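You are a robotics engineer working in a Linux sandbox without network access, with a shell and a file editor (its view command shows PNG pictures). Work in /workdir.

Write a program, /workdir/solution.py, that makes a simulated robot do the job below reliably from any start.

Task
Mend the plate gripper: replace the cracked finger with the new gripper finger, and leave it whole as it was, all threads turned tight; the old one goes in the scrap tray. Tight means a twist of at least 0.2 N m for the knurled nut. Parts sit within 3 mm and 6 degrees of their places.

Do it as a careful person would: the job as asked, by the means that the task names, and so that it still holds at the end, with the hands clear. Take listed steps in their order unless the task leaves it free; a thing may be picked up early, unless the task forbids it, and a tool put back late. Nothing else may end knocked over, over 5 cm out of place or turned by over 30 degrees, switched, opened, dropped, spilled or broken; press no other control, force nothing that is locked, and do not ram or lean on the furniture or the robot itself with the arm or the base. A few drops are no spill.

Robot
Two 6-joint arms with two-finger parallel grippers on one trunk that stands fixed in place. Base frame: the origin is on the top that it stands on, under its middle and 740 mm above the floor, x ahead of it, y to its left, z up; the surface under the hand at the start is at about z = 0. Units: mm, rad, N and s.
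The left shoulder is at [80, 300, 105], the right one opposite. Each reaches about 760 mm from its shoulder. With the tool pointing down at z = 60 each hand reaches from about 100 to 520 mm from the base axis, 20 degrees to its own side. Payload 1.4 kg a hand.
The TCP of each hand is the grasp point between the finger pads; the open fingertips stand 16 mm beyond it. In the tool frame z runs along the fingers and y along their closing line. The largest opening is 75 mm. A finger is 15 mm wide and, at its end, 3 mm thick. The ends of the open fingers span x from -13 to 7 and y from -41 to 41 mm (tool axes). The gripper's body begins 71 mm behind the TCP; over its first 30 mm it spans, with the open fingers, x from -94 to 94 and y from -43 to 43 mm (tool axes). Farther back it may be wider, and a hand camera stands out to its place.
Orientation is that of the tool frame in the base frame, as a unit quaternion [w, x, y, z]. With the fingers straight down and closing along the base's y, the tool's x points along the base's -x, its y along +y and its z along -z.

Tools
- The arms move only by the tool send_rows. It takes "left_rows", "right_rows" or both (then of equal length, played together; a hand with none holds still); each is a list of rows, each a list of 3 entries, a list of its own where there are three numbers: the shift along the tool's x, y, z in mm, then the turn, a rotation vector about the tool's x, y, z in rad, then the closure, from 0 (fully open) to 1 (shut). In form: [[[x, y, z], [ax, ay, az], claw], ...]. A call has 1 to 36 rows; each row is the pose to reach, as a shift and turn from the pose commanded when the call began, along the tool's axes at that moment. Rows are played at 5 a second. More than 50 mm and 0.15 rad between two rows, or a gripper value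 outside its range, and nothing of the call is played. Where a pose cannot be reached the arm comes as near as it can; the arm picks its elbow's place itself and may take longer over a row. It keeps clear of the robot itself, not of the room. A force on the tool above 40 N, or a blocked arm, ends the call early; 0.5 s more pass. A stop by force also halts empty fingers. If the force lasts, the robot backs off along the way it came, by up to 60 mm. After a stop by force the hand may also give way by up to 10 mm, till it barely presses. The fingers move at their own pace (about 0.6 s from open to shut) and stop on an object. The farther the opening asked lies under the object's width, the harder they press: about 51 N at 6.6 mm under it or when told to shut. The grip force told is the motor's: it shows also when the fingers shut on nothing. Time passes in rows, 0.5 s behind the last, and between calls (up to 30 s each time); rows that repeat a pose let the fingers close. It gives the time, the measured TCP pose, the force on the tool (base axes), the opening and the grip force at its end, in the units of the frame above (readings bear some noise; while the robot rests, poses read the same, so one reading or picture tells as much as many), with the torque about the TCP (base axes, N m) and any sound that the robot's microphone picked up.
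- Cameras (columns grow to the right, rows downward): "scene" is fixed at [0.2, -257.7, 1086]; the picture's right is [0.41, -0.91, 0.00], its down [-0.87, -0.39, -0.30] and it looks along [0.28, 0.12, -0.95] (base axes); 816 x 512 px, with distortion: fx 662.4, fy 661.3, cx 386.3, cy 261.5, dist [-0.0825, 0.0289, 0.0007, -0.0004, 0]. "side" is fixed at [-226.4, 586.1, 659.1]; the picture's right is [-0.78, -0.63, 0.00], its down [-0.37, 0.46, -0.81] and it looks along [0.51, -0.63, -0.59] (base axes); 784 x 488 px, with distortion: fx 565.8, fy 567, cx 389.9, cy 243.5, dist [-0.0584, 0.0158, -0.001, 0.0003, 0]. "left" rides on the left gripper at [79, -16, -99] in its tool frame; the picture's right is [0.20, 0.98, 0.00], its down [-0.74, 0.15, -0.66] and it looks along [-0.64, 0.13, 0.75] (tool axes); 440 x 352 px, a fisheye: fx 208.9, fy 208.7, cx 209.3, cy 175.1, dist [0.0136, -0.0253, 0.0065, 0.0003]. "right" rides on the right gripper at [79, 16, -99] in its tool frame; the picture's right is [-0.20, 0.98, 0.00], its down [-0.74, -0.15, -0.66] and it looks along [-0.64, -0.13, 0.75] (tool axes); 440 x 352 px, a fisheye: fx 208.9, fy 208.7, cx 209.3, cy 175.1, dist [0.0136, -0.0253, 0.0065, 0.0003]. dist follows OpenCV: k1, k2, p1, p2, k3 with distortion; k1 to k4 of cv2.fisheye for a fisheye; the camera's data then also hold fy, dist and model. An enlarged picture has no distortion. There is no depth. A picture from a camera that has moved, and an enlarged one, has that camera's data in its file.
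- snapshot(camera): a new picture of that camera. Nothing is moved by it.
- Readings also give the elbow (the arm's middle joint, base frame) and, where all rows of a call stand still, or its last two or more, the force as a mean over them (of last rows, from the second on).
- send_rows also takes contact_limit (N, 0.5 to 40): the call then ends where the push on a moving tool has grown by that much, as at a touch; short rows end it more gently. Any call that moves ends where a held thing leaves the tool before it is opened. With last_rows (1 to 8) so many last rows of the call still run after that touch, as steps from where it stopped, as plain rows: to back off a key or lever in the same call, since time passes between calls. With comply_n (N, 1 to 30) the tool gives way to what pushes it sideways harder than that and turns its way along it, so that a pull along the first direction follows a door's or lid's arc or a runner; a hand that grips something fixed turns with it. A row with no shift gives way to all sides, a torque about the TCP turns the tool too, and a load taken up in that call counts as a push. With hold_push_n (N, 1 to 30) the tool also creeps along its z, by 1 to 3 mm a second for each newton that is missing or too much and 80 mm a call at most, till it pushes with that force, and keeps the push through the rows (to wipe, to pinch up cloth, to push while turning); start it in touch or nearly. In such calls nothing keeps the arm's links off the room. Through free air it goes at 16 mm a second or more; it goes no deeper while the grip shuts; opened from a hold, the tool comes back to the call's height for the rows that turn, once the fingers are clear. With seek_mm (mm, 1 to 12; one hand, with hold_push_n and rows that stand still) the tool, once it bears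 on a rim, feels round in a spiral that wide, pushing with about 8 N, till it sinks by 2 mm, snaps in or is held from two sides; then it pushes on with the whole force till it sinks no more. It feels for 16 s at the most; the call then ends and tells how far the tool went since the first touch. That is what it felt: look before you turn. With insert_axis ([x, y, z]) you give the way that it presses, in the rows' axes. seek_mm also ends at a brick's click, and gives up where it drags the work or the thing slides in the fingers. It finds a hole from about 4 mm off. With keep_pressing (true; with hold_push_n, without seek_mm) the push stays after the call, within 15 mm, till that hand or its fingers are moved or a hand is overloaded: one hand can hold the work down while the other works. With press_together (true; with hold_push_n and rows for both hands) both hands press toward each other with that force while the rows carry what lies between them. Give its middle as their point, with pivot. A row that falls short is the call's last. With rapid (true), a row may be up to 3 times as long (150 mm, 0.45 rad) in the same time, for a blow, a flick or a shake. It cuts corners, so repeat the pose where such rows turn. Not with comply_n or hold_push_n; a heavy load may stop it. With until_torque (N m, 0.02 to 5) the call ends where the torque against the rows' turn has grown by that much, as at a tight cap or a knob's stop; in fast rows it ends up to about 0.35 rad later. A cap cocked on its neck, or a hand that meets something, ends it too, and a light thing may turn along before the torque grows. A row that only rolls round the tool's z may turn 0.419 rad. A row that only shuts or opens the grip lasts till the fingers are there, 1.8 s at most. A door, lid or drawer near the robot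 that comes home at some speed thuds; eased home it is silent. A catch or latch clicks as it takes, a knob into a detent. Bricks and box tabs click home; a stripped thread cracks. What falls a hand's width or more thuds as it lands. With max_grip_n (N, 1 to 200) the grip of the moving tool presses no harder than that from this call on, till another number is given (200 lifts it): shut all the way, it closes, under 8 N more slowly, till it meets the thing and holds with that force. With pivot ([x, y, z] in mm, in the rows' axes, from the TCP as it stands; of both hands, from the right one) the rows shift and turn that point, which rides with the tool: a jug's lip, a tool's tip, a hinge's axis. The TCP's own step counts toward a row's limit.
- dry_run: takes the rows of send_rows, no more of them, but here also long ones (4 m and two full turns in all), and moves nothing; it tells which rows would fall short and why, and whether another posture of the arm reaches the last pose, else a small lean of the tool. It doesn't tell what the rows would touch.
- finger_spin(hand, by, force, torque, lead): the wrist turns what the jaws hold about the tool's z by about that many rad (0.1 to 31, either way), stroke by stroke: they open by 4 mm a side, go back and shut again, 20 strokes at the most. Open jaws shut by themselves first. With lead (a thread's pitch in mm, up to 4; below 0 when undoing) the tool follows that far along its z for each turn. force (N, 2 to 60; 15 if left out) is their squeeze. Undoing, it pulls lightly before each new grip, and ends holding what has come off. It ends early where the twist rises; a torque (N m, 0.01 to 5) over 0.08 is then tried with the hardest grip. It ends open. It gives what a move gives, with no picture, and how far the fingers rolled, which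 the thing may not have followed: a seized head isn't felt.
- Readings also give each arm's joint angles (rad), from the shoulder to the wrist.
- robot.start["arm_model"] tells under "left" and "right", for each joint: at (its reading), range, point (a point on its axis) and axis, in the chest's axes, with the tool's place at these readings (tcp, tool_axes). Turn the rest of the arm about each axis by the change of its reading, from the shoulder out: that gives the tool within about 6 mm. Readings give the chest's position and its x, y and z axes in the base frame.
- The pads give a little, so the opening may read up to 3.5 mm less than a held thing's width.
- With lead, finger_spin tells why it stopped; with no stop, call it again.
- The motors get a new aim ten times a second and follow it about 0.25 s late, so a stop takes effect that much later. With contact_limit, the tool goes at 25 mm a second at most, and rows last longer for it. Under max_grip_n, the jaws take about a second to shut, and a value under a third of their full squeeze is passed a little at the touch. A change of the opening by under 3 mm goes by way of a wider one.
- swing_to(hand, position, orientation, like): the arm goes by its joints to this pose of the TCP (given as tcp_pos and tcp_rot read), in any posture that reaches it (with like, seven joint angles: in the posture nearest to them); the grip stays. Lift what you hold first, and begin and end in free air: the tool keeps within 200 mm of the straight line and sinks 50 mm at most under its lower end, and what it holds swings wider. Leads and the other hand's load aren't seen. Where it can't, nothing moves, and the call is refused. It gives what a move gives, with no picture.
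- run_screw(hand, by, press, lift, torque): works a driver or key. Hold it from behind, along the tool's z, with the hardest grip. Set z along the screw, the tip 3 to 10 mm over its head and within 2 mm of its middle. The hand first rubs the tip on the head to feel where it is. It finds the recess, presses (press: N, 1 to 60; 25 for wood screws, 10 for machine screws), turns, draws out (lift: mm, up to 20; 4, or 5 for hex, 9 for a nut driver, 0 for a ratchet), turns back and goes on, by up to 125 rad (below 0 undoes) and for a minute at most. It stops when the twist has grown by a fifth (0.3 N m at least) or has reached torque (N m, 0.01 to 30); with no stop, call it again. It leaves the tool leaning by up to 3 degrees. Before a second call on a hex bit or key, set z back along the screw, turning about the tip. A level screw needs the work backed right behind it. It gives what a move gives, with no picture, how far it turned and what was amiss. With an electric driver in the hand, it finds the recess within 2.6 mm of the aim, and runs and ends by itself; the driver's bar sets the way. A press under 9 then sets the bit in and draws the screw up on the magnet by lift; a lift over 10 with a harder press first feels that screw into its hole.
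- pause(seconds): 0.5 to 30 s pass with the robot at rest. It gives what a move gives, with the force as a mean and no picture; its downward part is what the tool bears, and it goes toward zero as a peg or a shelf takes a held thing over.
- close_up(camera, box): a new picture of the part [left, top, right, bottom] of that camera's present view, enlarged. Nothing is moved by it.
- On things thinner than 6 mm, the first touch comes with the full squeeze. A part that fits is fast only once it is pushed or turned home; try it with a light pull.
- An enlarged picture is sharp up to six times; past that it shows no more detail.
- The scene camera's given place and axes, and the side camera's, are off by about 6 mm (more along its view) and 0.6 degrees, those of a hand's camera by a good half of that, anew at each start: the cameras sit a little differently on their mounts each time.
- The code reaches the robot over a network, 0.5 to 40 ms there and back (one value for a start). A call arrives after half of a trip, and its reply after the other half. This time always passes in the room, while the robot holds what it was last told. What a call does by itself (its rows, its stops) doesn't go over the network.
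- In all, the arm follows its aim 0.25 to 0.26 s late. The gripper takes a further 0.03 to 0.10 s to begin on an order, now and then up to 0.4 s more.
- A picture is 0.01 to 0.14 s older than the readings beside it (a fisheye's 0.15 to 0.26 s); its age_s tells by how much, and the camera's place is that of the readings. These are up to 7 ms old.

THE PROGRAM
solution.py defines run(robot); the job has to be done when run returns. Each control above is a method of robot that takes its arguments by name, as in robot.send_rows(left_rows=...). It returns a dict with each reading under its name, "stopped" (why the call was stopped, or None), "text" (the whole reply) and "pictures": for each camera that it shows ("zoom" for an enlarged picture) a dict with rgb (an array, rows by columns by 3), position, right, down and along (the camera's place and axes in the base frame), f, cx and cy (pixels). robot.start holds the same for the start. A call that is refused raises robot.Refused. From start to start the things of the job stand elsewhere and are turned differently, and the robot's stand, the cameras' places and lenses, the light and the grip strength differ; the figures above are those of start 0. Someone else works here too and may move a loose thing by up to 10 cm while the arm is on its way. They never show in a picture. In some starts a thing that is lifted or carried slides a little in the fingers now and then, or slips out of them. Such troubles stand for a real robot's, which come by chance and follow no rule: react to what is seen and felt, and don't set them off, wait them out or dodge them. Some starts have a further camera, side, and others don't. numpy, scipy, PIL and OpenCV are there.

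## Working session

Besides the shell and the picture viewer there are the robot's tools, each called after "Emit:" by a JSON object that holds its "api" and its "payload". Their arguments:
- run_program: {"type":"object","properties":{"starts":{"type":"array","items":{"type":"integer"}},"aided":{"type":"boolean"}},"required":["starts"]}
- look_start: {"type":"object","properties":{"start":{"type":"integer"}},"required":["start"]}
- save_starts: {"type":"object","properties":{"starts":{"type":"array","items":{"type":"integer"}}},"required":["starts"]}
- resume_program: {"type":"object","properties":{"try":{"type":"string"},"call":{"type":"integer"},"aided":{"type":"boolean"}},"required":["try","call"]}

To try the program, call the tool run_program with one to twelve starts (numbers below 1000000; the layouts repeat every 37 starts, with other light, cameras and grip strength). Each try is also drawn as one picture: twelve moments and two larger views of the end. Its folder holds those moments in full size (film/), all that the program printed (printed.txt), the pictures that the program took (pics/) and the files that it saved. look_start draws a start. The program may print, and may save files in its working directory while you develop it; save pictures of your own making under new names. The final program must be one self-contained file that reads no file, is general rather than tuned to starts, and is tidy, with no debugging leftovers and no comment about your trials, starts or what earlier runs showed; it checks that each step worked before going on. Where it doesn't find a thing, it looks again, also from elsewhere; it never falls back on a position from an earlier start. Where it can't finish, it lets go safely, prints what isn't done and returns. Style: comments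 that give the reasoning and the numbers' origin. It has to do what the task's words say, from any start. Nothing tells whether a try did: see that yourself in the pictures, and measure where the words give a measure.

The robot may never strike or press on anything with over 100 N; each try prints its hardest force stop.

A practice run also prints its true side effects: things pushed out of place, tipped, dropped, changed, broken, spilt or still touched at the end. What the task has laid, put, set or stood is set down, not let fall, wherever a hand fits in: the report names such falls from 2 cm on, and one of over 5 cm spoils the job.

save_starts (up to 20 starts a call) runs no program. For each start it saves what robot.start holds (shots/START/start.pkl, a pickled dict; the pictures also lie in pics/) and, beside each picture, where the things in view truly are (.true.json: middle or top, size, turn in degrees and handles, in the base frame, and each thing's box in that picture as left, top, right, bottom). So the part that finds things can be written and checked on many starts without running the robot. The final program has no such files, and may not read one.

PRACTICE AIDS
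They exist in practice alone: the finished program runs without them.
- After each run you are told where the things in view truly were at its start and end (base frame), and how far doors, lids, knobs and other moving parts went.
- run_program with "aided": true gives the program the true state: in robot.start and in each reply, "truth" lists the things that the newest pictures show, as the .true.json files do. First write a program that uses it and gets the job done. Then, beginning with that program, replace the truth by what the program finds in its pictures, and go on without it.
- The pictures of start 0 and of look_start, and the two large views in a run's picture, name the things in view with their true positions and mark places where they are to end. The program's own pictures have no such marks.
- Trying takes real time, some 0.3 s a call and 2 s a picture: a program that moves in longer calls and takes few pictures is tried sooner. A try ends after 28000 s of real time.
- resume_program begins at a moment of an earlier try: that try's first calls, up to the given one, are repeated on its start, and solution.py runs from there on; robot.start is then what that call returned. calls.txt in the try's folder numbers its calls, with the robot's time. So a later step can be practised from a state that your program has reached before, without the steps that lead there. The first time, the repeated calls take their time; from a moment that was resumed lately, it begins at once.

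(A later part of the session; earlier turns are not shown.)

```bash
cd /workdir; python3 w/sm.py 030
```

```text
===== 030_start0
survey  t=0
undo_nut  t=36.9
set_aside nut t=210.0 r {015 loc 0.45} {016 loc 0.45} {018 loc 0.49} {019 loc 0.49}
set_aside clamp t=224.3 r
scrap  t=261.8 l {036 meascrap 0.49}
put_on new finger t=317.9 r {044 meanew f 0.48} lo[-0.1 0.4 28.0] lo[0.1 0.0 1.5] se[0.2 0.2 -0.1]
put_on clamp t=377.1 r lo[0.3 0.5 19.0] lo[-0.7 0.1 0.9] se[-0.3 -0.1 0.4]
put_on nut t=432.3 r lo[0.1 0.8 6.2] se[-0.0 -0.1 7.3]
do_up_nut  t=486.0 |  [332 send_rows t=519.6] stopped in row 24 (right hand): the torque grew by the amount asked; the commanded pose is now the measured one ['stopped in row 24 (right hand): |  tighten 0.40 0.80: 0.01096681485270505 |  [364 send_rows t=577.5] stopped in row 25 (right hand): the torque grew by the amount asked; the commanded pose is now the measured one ['stopped in row 25 (right hand): |  tighten 0.40 0.80: 0.027993975778844576 |  [394 send_rows t=620.7] stopped in row 21 (right hand): the torque grew by the amount asked; the commanded pose is now the measured one ['stopped in row 21 (right hand): |  tighten 0.40 0.80: -0.015856190203375795 |  [420 send_rows t=660.2] stopped in row 25 (right hand): the torque grew by the amount asked; the commanded pose is now the measured one ['stopped in row 25 (right hand): |  tighten 0.40 0.80: 0.031276156579840786 |  [450 send_rows t=704.7] stopped in row 24 (right hand): the torque grew by the amount asked; the commanded pose is now the measured one ['stopped in row 24 (right hand): |  tighten 0.40 0.80: -0.007595351539870163 |  [476 send_rows t=746.0] stopped in row 25 (right hand): the torque grew by the amount asked; the commanded pose is now the measured one ['stopped in row 25 (right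 hand): |  tighten 0.40 0.80: 0.03126735231199865 |  [511 send_rows t=805.9] stopped in row 28 (right hand): the torque grew by the amount asked; the commanded pose is now the measured one ['stopped in row 28 (right hand): |  tighten 0.40 0.80: 0.03400105921263187
undo_nut  t=846.3
put_on nut t=975.2 r lo[0.5 -0.4 6.2] se[0.2 -0.1 6.9]
do_up_nut  t=1001.2 |  [643 send_rows t=1027.4] stopped in row 10 (right hand): the torque grew by the amount asked; the commanded pose is now the measured one ['stopped in row 10 (right hand) |  tighten 0.40 0.80: 0.060838660257656337 |  [670 send_rows t=1069.9] stopped in row 32 (right hand): the torque grew by the amount asked; the commanded pose is now the measured one ['stopped in row 32 (right hand) |  tighten 0.40 0.80: -0.004846840237782722 |  [700 send_rows t=1115.8] stopped in row 23 (right hand): the torque grew by the amount asked; the commanded pose is now the measured one ['stopped in row 23 (right hand) |  tighten 0.40 0.80: 0.01661365578924688 |  [727 send_rows t=1157.0] stopped in row 23 (right hand): the torque grew by the amount asked; the commanded pose is now the measured one ['stopped in row 23 (right hand) |  tighten 0.40 0.80: 0.034417713998692104 |  [757 send_rows t=1201.7] stopped in row 25 (right hand): the torque grew by the amount asked; the commanded pose is now the measured one ['stopped in row 25 (right hand) |  tighten 0.40 0.80: 0.0045700064555716235 |  [784 send_rows t=1238.6] stopped in row 6 (right hand): the torque grew by the amount asked; the commanded pose is now the measured one ['stopped in row 6 (right hand):  |  tighten 0.40 0.80: 0.030680426268260785 |  [815 send_rows t=1283.2] stopped in row 28 (right hand): the torque grew by the amount asked; the commanded pose is now the measured one ['stopped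 in row 28 (right hand) |  tighten 0.40 0.80: 0.012207728655709738 |  [841 send_rows t=1323.9] stopped in row 26 (right hand): the torque grew by the amount asked; the commanded pose is now the measured one ['stopped in row 26 (right hand) |  tighten 0.40 0.80: 0.08522611644306823
undo_nut  t=1360.2
put_on nut t=1463.1 r lo[0.7 -0.3 6.2] se[0.2 -0.0 6.7]
do_up_nut  t=1489.0 |  [957 send_rows t=1520.2] stopped in row 26 (right hand): the torque grew by the amount asked; the commanded pose is now the measured one ['stopped in row 26 (right hand) |  tighten 0.40 0.80: 0.05953647775815489 |  [983 send_rows t=1561.8] stopped in row 30 (right hand): the torque grew by the amount asked; the commanded pose is now the measured one ['stopped in row 30 (right hand) |  tighten 0.40 0.80: 0.052723309738371776 |  [1012 send_rows t=1604.5] stopped in row 24 (right hand): the torque grew by the amount asked; the commanded pose is now the measured one ['stopped in row 24 (right hand |  tighten 0.40 0.80: 0.05355992982954727 |  [1045 send_rows t=1663.6] stopped in row 31 (right hand): the torque grew by the amount asked; the commanded pose is now the measured one ['stopped in row 31 (right hand |  tighten 0.40 0.80: -0.020545860359961615 |  [1081 send_rows t=1726.0] stopped in row 25 (right hand): the torque grew by the amount asked; the commanded pose is now the measured one ['stopped in row 25 (right hand |  tighten 0.40 0.80: 0.029724270910684622 |  [1124 send_rows t=1805.5] stopped in row 23 (right hand): the torque grew by the amount asked; the commanded pose is now the measured one ['stopped in row 23 (right hand |  tighten 0.40 0.80: 0.042834575901551944
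undo_nut  t=1845.6
put_on nut t=1986.7 r lo[0.5 -0.3 6.1] se[0.3 0.1 6.9]
do_up_nut  t=2012.8 |  [1261 send_rows t=2041.0] stopped in row 22 (right hand): the torque grew by the amount asked; the commanded pose is now the measured one ['stopped in row 22 (right hand |  tighten 0.40 0.80: 0.03278664035097224 |  [1302 send_rows t=2115.1] stopped in row 23 (right hand): the torque grew by the amount asked; the commanded pose is now the measured one ['stopped in row 23 (right hand |  tighten 0.40 0.80: 0.016344992188925427 |  [1329 send_rows t=2151.1] stopped in row 4 (right hand): the torque grew by the amount asked; the commanded pose is now the measured one ['stopped in row 4 (right hand): |  tighten 0.40 0.80: 0.05788332920958933 |  [1358 send_rows t=2191.3] stopped in row 24 (right hand): the torque grew by the amount asked; the commanded pose is now the measured one ['stopped in row 24 (right hand |  tighten 0.40 0.80: 0.059057973478207126 |  [1390 send_rows t=2245.3] stopped in row 25 (right hand): the torque grew by the amount asked; the commanded pose is now the measured one ['stopped in row 25 (right hand |  tighten 0.40 0.80: 0.012545478550165842 |  [1420 send_rows t=2289.6] stopped in row 26 (right hand): the torque grew by the amount asked; the commanded pose is now the measured one ['stopped in row 26 (right hand |  tighten 0.40 0.80: 0.03748077919503719 |  [1446 send_rows t=2331.3] stopped in row 27 (right hand): the torque grew by the amount asked; the commanded pose is now the measured one ['stopped in row 27 (right hand
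undo_nut  t=2344.0
put_on nut t=2471.7 r lo[0.6 -0.1 6.3] se[0.4 -0.0 6.6]
do_up_nut  t=2498.1 |  [1557 send_rows t=2528.0] stopped in row 23 (right hand): the torque grew by the amount asked; the commanded pose is now the measured one ['stopped in row 23 (right hand |  tighten 0.40 0.80: 0.08278641588775654 |  [1582 send_rows t=2569.0] stopped in row 31 (right hand): the torque grew by the amount asked; the commanded pose is now the measured one ['stopped in row 31 (right hand |  tighten 0.40 0.80: 0.03145682587567568 |  [1612 send_rows t=2608.3] stopped in row 5 (right hand): the torque grew by the amount asked; the commanded pose is now the measured one ['stopped in row 5 (right hand): |  tighten 0.40 0.80: 0.00028571730504454995 |  [1638 send_rows t=2648.6] stopped in row 29 (right hand): the torque grew by the amount asked; the commanded pose is now the measured one ['stopped in row 29 (right hand |  tighten 0.40 0.80: 0.034544507883120266 |  [1666 send_rows t=2690.7] stopped in row 27 (right hand): the torque grew by the amount asked; the commanded pose is now the measured one ['stopped in row 27 (right hand |  tighten 0.40 0.80: 0.04381562842616238 |  [1692 send_rows t=2730.3] stopped in row 24 (right hand): the torque grew by the amount asked; the commanded pose is now the measured one ['stopped in row 24 (right hand |  tighten 0.40 0.80: 0.02048446110681458 |  [1721 send_rows t=2768.2] stopped in row 4 (right hand): the torque grew by the amount asked; the commanded pose is now the measured one ['stopped in row 4 (right hand): |  tighten 0.40 0.80: 0.04103467436861492 |  [1748 send_rows t=2808.2] stopped in row 24 (right hand): the torque grew by the amount asked; the commanded pose is now the measured one ['stopped in row 24 (right hand |  tighten 0.40 0.80: -0.0033084750924479017
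undo_nut  t=2847.2
put_on nut t=2950.4 r lo[0.7 -0.5 6.0] se[0.3 -0.0 6.8]
do_up_nut  t=2975.9 |  [1866 send_rows t=3006.2] stopped in row 29 (right hand): the torque grew by the amount asked; the commanded pose is now the measured one ['stopped in row 29 (right hand |  tighten 0.40 0.80: 0.05414592931116718 |  [1892 send_rows t=3047.3] stopped in row 27 (right hand): the torque grew by the amount asked; the commanded pose is now the measured one ['stopped in row 27 (right hand |  tighten 0.40 0.80: 0.025692950003452147 |  [1949 send_rows t=3160.6] stopped in row 22 (right hand): the torque grew by the amount asked; the commanded pose is now the measured one ['stopped in row 22 (right hand |  tighten 0.40 0.80: 0.024808736324857986 |  [1976 send_rows t=3203.2] stopped in row 30 (right hand): the torque grew by the amount asked; the commanded pose is now the measured one ['stopped in row 30 (right hand |  tighten 0.40 0.80: 0.028302223616216163 |  [2006 send_rows t=3242.0] stopped in row 4 (right hand): the torque grew by the amount asked; the commanded pose is now the measured one ['stopped in row 4 (right hand): |  tighten 0.40 0.80: 0.008214813294279866 |  [2033 send_rows t=3281.8] stopped in row 27 (right hand): the torque grew by the amount asked; the commanded pose is now the measured one ['stopped in row 27 (right hand |  tighten 0.40 0.80: 0.03280086228577862
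undo_nut  t=3320.7
put_on nut t=3460.7 r lo[0.6 -0.2 6.3] se[0.5 -0.1 6.8]
do_up_nut  t=3487.1 |  [2169 send_rows t=3517.6] stopped in row 30 (right hand): the torque grew by the amount asked; the commanded pose is now the measured one ['stopped in row 30 (right hand |  tighten 0.40 0.80: 0.06153838559446537 |  [2195 send_rows t=3559.1] stopped in row 27 (right hand): the torque grew by the amount asked; the commanded pose is now the measured one ['stopped in row 27 (right hand |  tighten 0.40 0.80: 0.06286599521167673 |  [2224 send_rows t=3602.1] stopped in row 27 (right hand): the torque grew by the amount asked; the commanded pose is now the measured one ['stopped in row 27 (right hand |  tighten 0.40 0.80: -0.016947161976328548 |  [2251 send_rows t=3646.1] stopped in row 29 (right hand): the torque grew by the amount asked; the commanded pose is now the measured one ['stopped in row 29 (right hand |  tighten 0.40 0.80: 0.0420952638562658 |  [2281 send_rows t=3685.9] stopped in row 4 (right hand): the torque grew by the amount asked; the commanded pose is now the measured one ['stopped in row 4 (right hand): |  tighten 0.40 0.80: 0.056691862623367416 |  [2307 send_rows t=3724.9] stopped in row 27 (right hand): the torque grew by the amount asked; the commanded pose is now the measured one ['stopped in row 27 (right hand |  tighten 0.40 0.80: 0.0077054084438674675 |  [2337 send_rows t=3770.0] stopped in row 26 (right hand): the torque grew by the amount asked; the commanded pose is now the measured one ['stopped in row 26 (right hand |  tighten 0.40 0.80: 0.009849298087556246 |  [2364 send_rows t=3811.5] stopped in row 23 (right hand): the torque grew by the amount asked; the commanded pose is now the measured one ['stopped in row 23 (right hand |  tighten 0.40 0.80: 0.056216133669993645
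undo_nut  t=3850.3
put_on nut t=3965.4 r lo[0.6 -0.2 6.3] se[0.4 -0.1 6.7]
do_up_nut  t=3991.5 |  [2487 send_rows t=4023.0] stopped in row 29 (right hand): the torque grew by the amount asked; the commanded pose is now the measured one ['stopped in row 29 (right hand |  tighten 0.40 0.80: 0.045906978330090456 |  [2514 send_rows t=4061.8] stopped in row 9 (right hand): the torque grew by the amount asked; the commanded pose is now the measured one ['stopped in row 9 (right hand): |  tighten 0.40 0.80: 0.06360683712365227 |  [2570 send_rows t=4172.2] stopped in row 27 (right hand): the torque grew by the amount asked; the commanded pose is now the measured one ['stopped in row 27 (right hand |  tighten 0.40 0.80: 0.014774665455942304 |  [2597 send_rows t=4216.8] stopped in row 31 (right hand): the torque grew by the amount asked; the commanded pose is now the measured one ['stopped in row 31 (right hand |  tighten 0.40 0.80: 0.024409345864645257 |  [2627 send_rows t=4256.2] stopped in row 4 (right hand): the torque grew by the amount asked; the commanded pose is now the measured one ['stopped in row 4 (right hand): |  tighten 0.40 0.80: 0.057873641877290195 |  [2654 send_rows t=4296.5] stopped in row 26 (right hand): the torque grew by the amount asked; the commanded pose is now the measured one ['stopped in row 26 (right hand |  tighten 0.40 0.80: 0.04951516554264776
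undo_nut  t=4336.9 | Stopped: too much went wrong
stand_down  t=4466.8
set_aside nut t=4466.8 r {277 loc 0.44} {278 loc 0.44} {280 loc 0.47} {281 loc 0.47} | Not done: the nut is not known to be tight; the other nut is not known to be tight | t 4492.7 | calls 2765 cpu 192
===== 030_start1
survey  t=0
undo_nut  t=42.8
set_aside nut t=227.5 r
set_aside clamp t=241.2 r
scrap  t=274.7 l
put_on new finger t=326.5 r lo[-0.1 0.6 27.4] lo[0.1 0.1 1.1] se[-0.0 0.2 -0.1]
put_on clamp t=382.9 r lo[0.9 -0.3 16.8] lo[-0.4 -0.4 0.8] se[-0.4 -0.3 1.0]
put_on nut t=423.4 r lo[-0.2 -0.3 7.5] se[0.1 0.1 6.8]
do_up_nut  t=470.9 |  [318 send_rows t=521.0] stopped in row 30 (right hand): the torque grew by the amount asked; the commanded pose is now the measured one ['stopped in row 30 (right hand): |  tighten 0.40 0.80: 0.03127902056000055 |  [352 send_rows t=573.7] stopped in row 5 (right hand): the torque grew by the amount asked; the commanded pose is now the measured one ['stopped in row 5 (right hand): t |  tighten 0.40 0.80: 0.026810226302786067 |  [399 send_rows t=665.2] stopped in row 30 (right hand): the torque grew by the amount asked; the commanded pose is now the measured one ['stopped in row 30 (right hand): |  tighten 0.40 0.80: 0.04113985177684991 |  [439 send_rows t=740.1] stopped in row 30 (right hand): the torque grew by the amount asked; the commanded pose is now the measured one ['stopped in row 30 (right hand): |  tighten 0.40 0.80: 0.4952416739894205 se[0.1 -0.1 0.6]
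check_other_nut  t=756.0 |  tighten 0.30 0.40: 0.35328756598088246
stand_down  t=781.1 | The plate gripper is mended. | t 788.8 | calls 473 cpu 84
===== 030_start28
survey  t=0
undo_nut  t=32.7
set_aside nut t=209.8 r {015 loc 0.41} {016 loc 0.41} {018 loc 0.48} {019 loc 0.48}
set_aside clamp t=224.3 l {021 cal 0.52}
scrap  t=284.9 l | !! Lost cracked finger in pick close_on t 298.4
review cracked finger t=298.4 |  find_part cracked finger : (True, (([168., 40., 41.]), ([-1., -0., -0.])), ([156.0, 42.0, 42.0], -91.0, 0))
scrap  t=306.3 l | !! Lost cracked finger in pick close_on t 323.1
review cracked finger t=323.1 |  find_part cracked finger : (True, (([168., 41., 41.]), ([-1., -0., -1.])), ([156.0, 43.0, 42.0], -91.0, 0))
scrap  t=331.0 l | !! Lost cracked finger in pick close_on t 351.9
review cracked finger t=351.9 |  find_part cracked finger : (True, (([168., 40., 41.]), ([-1., -0., 0.])), ([157.0, 42.0, 42.0], -90.0, 0))
scrap  t=359.8 l | !! Lost cracked finger in pick close_on t 382.1
review cracked finger t=382.1 |  find_part cracked finger : (True, (([168., 41., 41.]), ([-1., -0., -0.])), ([156.0, 43.0, 42.0], -91.0, 0))
scrap  t=390.0 l | !! Lost cracked finger in pick close_on t 408.0
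review cracked finger t=408.0 |  find_part cracked finger : (True, (([168., 40., 41.]), ([-1., 0., 0.])), ([156.0, 42.0, 42.0], -90.0, 0))
scrap  t=415.9 l
put_on new finger t=454.2 l | !! Lost new finger in pick close_on t 476.0
review new finger t=476.0 |  find_part new finger : (True, (([178., -85., 22.]), ([ 0., -0., -31.])), ([166.0, -84.0, 23.0], -122.0, 0))
put_on new finger t=485.7 l lo[-0.0 1.0 21.2] lo[-0.2 0.3 0.5] se[-0.0 0.2 0.7]
put_on clamp t=550.9 l | !! Trouble the left hand has no free way in pick travel t 553.3 | Stopped: the left hand has no free way
stand_down  t=553.3 | Not done: the clamp is not fitted; the nut is not known to be tight; the other nut is not known to be tight | t 561.0 | calls 352 cpu 103
===== 030_start3
survey  t=0
undo_nut  t=27.2
set_aside nut t=222.5 l
set_aside clamp t=235.2 l {024 loc 0.56}
scrap  t=270.4 l {036 loc 0.54} {037 loc 0.54}
put_on new finger t=306.8 l {039 meanew f 0.38} | !! Lost new finger in pick expect t 315.0
review new finger t=315.0 | !! Trouble the scrap tray was not found again in review review t 326.0 | Stopped: the scrap tray was not found again
stand_down  t=326.0 | Not done: the cracked finger is not in the tray; the new finger is not fitted; the clamp is not fitted; the nut is not known to be tight; the other nut is not known to be | t 326.0 | calls 191 cpu 55
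```

```bash
cd /workdir && ls && wc -l src/*.py
```

```text
pics
runs
shots
solution.py
src
start0
w
   95 src/a_geom.py
  260 src/b_vision.py
  141 src/c_models.py
  222 src/d_arm.py
  313 src/e_eyes.py
  175 src/f_plan.py
  112 src/g_hands.py
  132 src/h_nut.py
  126 src/i_job.py
 1576 total
```

```bash
cd /workdir && cat src/a_geom.py src/d_arm.py
```

```text
from itertools import islice

import cv2
import numpy as np
from scipy.optimize import least_squares, linprog
from scipy.spatial import ConvexHull
from scipy.spatial.transform import Rotation

inv = np.linalg.inv
norm = np.linalg.norm


class Trouble(Exception):
    """A step that could not be done; the text says which."""


class Lost(Exception):
    """A thing, the argument, is not where it was thought to be; with None, something was in the way."""


# ---------------------------------------------------------------- geometry
# A pose is a 4 x 4 matrix; lengths are in mm and angles in rad.

def turn(vector):
    return Rotation.from_rotvec(vector).as_matrix()


def pose(position=(0, 0, 0), rotation=np.eye(3)):
    T = np.eye(4)
    T[:3, :3], T[:3, 3] = rotation, position
    return T


def flat(x, y, z, yaw=0.0):
    """The pose of a thing that lies level."""
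    return pose((x, y, z), turn([0, 0, yaw]))


def nudge(step):
    """The pose of a shift and a rotation vector, given as six numbers."""
    return pose(step[:3], turn(step[3:]))


def twist(T):
    """The inverse of nudge."""
    return np.r_[T[:3, 3], Rotation.from_matrix(T[:3, :3]).as_rotvec()]


def gap(A, B):
    """Shift and turn from pose A to pose B, in base axes."""
    return twist(pose(B[:3, 3] - A[:3, 3], B[:3, :3] @ A[:3, :3].T))


def moved(T, step):
    """The inverse of gap."""
    return pose(T[:3, 3] + step[:3], turn(step[3:]) @ T[:3, :3])


def adjoint(T):
    """Turns a small motion in a pose's own axes into one in the outer axes, about their origin."""
    A = np.kron(np.eye(2), T[:3, :3])
    A[:3, 3:] = np.cross(T[:3, 3], T[:3, :3].T).T
    return A


def raised(T, height):
    return pose((0, 0, height)) @ T


def apply(T, points):
    return np.asarray(points, float) @ T[:3, :3].T + T[:3, 3]


def unit(v):
    return v / (norm(v, axis=-1, keepdims=True) + 1e-12)


def wrapped(angle):
    return (angle + np.pi) % (2 * np.pi) - np.pi


def heading(T):
    return np.arctan2(T[1, 0], T[0, 0])


def tilt(T):
    """The angle between a pose's z axis and the vertical."""
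    return np.arccos(min(1.0, abs(T[2, 2])))


def downward(position, yaw=0.0, pitch=0.0):
    """A tool that points down, with its camera looking towards yaw. With pitch the
    fingertips lean that way too, about the line along which the jaws close."""
    return pose(position, turn([0, 0, yaw]) @ turn([0, np.pi - pitch, 0]))


# ---------------------------------------------------------------- an arm

# How far each joint stays behind its aim on account of friction, going up and going down (rad).
# These are means over long free moves; each arm refines them as it goes.
FRICTION = np.array([[0.006, 0.020, 0.013, 0.014, 0.016, 0.014],
                     [-0.006, -0.021, -0.021, -0.014, -0.015, -0.013]])
JOINTS = [0, 1, 3, 4, 5, 6]  # the third of the seven readings is no joint on this arm
LEVER = np.array([1, 1, 1, 150, 150, 150])  # weighs a turn as the shift that it makes 150 mm away
ROW = np.array([42, 0.135])  # a row may be 50 mm and 0.15 rad long


class Arm:
    """Moves one hand to true poses, although its joints rub and its readings are off.

    Friction: every joint is aimed beyond its goal by as much as it stays behind.
    Readings: the true pose is that of the joints plus an offset each, on a base that is
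    shifted a little. A Kalman filter learns these twelve numbers from the hand's camera.
    """

    def __init__(self, robot, side):
        self.robot, self.side = robot, side
        model, chest = robot.start["arm_model"][side], np.array(robot.start["chest position"])
        self.zero = np.array(model["at"])[JOINTS]
        self.points = np.array(model["point"])[JOINTS] + chest
        self.axes = unit(np.array(model["axis"])[JOINTS])
        self.zero_tool = pose(model["tcp"] + chest, Rotation.from_matrix(np.array(model["tool_axes"]).T).as_matrix())
        self.base = self.points[0] * [1, 1, 0]
        # Room at the stops for the friction's lead; the elbow is straight at 0.24 and is kept bent.
        self.low, self.high = np.array(model["range"])[JOINTS].T + [[0.035], [-0.035]]
        self.low[2] = 0.55
        self.friction = FRICTION.copy()
        self.error = np.zeros(12)
        self.doubt = np.diag(np.r_[[0.04] * 6, 12, 12, 2, 0.005, 0.005, 0.015] ** 2)
        self.claw, self.load, self.calibrated = 0.0, None, False
        self.read(robot.start)
        self.aim = None  # the joint angles of the commanded pose
        self.lens = View(robot.start["pictures"][side])
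        self.eye = inv(self.read_tool) @ self.lens.pose  # the camera's pose in tool axes
        self.body = Shape(body_solids(self.eye[:3, 3]), 12).points
        self.jaw = Shape(jaw_solids(0)[:2], 5).points

    # -- kinematics

    def links(self, q):
        """The tool's pose at joint angles q, with a point on each joint's axis and the axes."""
        T, points, axes = np.eye(4), [], []
        for point, axis, angle in zip(self.points, self.axes, q - self.zero):
            points.append(apply(T, point))
            axes.append(T[:3, :3] @ axis)
            R = cv2.Rodrigues(axis * angle)[0]
            T = T @ pose(point - R @ point, R)
        return T @ self.zero_tool, np.array(points), np.array(axes)

    def jacobian(self, q):
        T, points, axes = self.links(q)
        return np.c_[np.cross(axes, T[:3, 3] - points), axes].T

    def tool(self, q=None):
        """The true pose of the tool, at the present readings or at q."""
        return nudge(self.error[6:]) @ self.links((self.q if q is None else q) + self.error[:6])[0]

    def camera(self):
        return self.tool() @ self.eye

    def height(self):
        return self.tool()[2, 3]

    def bearing(self, point):
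        return np.arctan2(point[1] - self.base[1], point[0] - self.base[0])

    def distance(self, point):
        return norm((point - self.base)[:2])

    def solids(self):
        """A rough hull of the arm as it stands, to tell what it hides."""
        T, points, _ = self.links(self.q)
        cube = box(-45, 45, -45, 45, -45, 45)
        return [(np.vstack([a + cube, b + cube]), WHITE) for a, b in zip(points[1:], points[2:])] + [
            (apply(T, corners), colours) for corners, colours in body_solids(self.eye[:3, 3]) + jaw_solids(self.opening)]

    def hull(self, opening):
        """Points on the edges of the hand, in tool axes."""
        jaw = self.jaw + [0, opening / 2, 0]
        return np.vstack([jaw, jaw * [1, -1, 1], self.body])

    def joints(self, T, near=None, lean=False):
        """Readings at which the tool truly has pose T, or None where there are none.
        With lean, the tool may tilt by up to half a radian where the reach needs it."""
        if near is None:  # the first joint sets the bearing, and the last one takes it out of the yaw
            bearing = self.bearing(T[:3, 3])
            near = np.r_[bearing, self.zero[1:5], wrapped(bearing - heading(T) + np.pi)]
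        goal = inv(nudge(self.error[6:])) @ T
        weight = np.array([1, 1, 1, 3, 3, 150]) if lean else LEVER
        fit = least_squares(lambda q: weight * gap(goal, self.links(q + self.error[:6])[0]),
                            np.clip(near, self.low + 1e-6, self.high - 1e-6),
                            lambda q: weight[:, None] * self.jacobian(q + self.error[:6]),
                            bounds=(self.low, self.high), xtol=1e-4, ftol=1e-3, max_nfev=30)
        return fit.x if norm(fit.fun) < (1.5 if lean else 0.3) else None

    def between(self, a, b, step):
        """Joint angles from a to b, in steps that move the hand by about that many mm."""
        n = int(norm(LEVER * (self.jacobian((a + b) / 2) @ (b - a))) / step) + 1
        return [a + (b - a) * (i + 1) / n for i in range(n)]

    def read(self, reply):
        """Takes in a reply. The joints read to 0.1 degree only; the tool's pose refines them."""
        side = self.side
        self.read_tool = pose(reply[side + "_tcp_pos"],
                              Rotation.from_quat(np.roll(reply[side + "_tcp_rot"], -1)).as_matrix())
        q = np.array(reply[side + "_joint angles"])[JOINTS]
        weight = 1 / np.array([0.12] * 3 + [0.001] * 3)
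        A = np.vstack([weight[:, None] * self.jacobian(q), np.eye(6) / 0.0006])
        b = np.r_[weight * gap(self.links(q)[0], self.read_tool), np.zeros(6)]
        self.q = q + np.linalg.lstsq(A, b, rcond=None)[0]
        self.opening = reply[side + "_gripper_width"]
        self.torque = np.array(reply[side + "_torque"]) @ self.read_tool[:3, 2]  # about the tool's z

    def learn(self, tool, noise):
        """Takes in a true pose of the tool that was seen, with its covariance (base axes)."""
        # The gears have about 0.2 degree of play, so a part of each offset is new every time.
        self.doubt[:6, :6] += np.eye(6) * 0.003 ** 2
        now = self.tool()
        H = np.c_[self.jacobian(self.q + self.error[:6]), np.eye(6)]
        H[:3, 9:] = np.cross(np.eye(3), now[:3, 3]).T
        gain = self.doubt @ H.T @ inv(H @ self.doubt @ H.T + noise)
        self.error += gain @ gap(now, tool)
        self.doubt -= gain @ H @ self.doubt

    # -- motion

    def anchor(self):
        """Rows count from the commanded pose, which no reading tells: this sets it to the present one."""
        self.aim = np.clip(self.q, self.low, self.high)
        T = self.links(self.aim)[0]
        self.read(self.robot.swing_to(hand=self.side, position=T[:3, 3].tolist(),
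                                      orientation=np.roll(Rotation.from_matrix(T[:3, :3]).as_quat(), 1).tolist()))

    def send(self, aims, hold=1, **options):
        """Plays a list of joint aims as rows; gives the reason where they were stopped."""
        if self.aim is None:
            self.anchor()
        longest = ROW * (3 if options.get("rapid") else 1)
        poses, last = [], self.aim
        for aim in aims:
            step = gap(self.links(last)[0], self.links(aim)[0])
            n = int(max([norm(step[:3]), norm(step[3:])] / longest)) + 1
            poses += [last + (aim - last) * (i + 1) / n for i in range(n)]
            last = aim
        poses += [last] * hold
        stopped = None
        while poses and not stopped:
            part, poses = poses[:36], poses[36:]
            back = inv(self.links(self.aim)[0])
            steps = [twist(back @ self.links(q)[0]) for q in part]
            rows = [[s[:3].tolist(), s[3:].tolist(), self.claw] for s in steps]
            reply = self.robot.send_rows(**{self.side + "_rows": rows}, **options)
            self.read(reply)
            self.aim = part[-1]
            stopped = reply["stopped"] or ("out of reach" if "out of reach" in reply["text"] else None)
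        if stopped:
            self.anchor()
        if self.load and self.opening < self.held_width - 3.5:  # more than the pads give
            thing = self.load
            thing.T, thing.holder, self.load = thing.where(), None, None
            raise Lost(thing)
        return stopped

    def follow(self, path, hold=1, **options):
        """Goes through joint angles, each joint aimed ahead by its friction in the way that it goes."""
        aims, last, self.way = [], self.q, np.zeros(6)
        for q in path:
            moving = np.abs(q - last) > 0.0004
            self.way = np.where(moving, np.sign(q - last), self.way)
            lead = np.select([self.way > 0, self.way < 0], self.friction, self.friction.mean(0))
            if not aims:  # take up the friction first, so that all joints set off together
                aims.append(last + lead)
            aims.append(q + lead)
            last = np.where(moving, q, last)
        return self.send(aims, hold, **options)

    def through(self, poses, lean=False):
        """Joint angles for poses that follow on from the present one."""
        path = [self.q]
        for T in poses:
            q = self.joints(T, path[-1], lean)
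            path.append(self.joints(T, path[-1], True) if q is None else q)
            if path[-1] is None:
                raise Trouble("a place is out of the %s arm's reach" % self.side)
        return path[1:]

    def go(self, goal, speed=60, hold=1):
        """Goes along the straight line to a pose, at that many mm a second."""
        start = self.tool()
        step = gap(start, goal)
        n = int(max(norm(step[:3]) / (speed * 0.2), norm(step[3:]) / 0.11)) + 1
        return self.follow(self.through([moved(start, step * (i + 1) / n) for i in range(n)]), hold)

    def settle(self, goal, tolerance=0.5, tries=4):
        """Brings the tool to rest on a pose nearby, in free air."""
        target = self.through([goal])
        for _ in range(tries):
            off = gap(self.tool(), goal)
            if norm(off[:3]) < tolerance and norm(off[3:]) < 0.015 * tolerance:
                break
            before = self.q
            if self.follow(target):
                break
            for j in np.flatnonzero(self.way):
                row, lag = int(self.way[j] < 0), self.aim[j] - self.q[j]
                if (self.q - before)[j] * self.way[j] > 0.001 or abs(lag) > abs(self.friction[row, j]):
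                    self.friction[row, j] += 0.8 * (lag - self.friction[row, j])
            self.friction = np.clip(self.friction / FRICTION, 0.4, 1.6) * FRICTION

    def relax(self):
        """Stops pushing, so that the hand stays where it is when it lets go."""
        self.send([self.q], 0)

    def grip(self, opening):
        """Sets the jaws, with the arm at rest."""
        self.claw = float(np.clip(1 - opening / 75, 0, 1))
        self.send([], 3)
```

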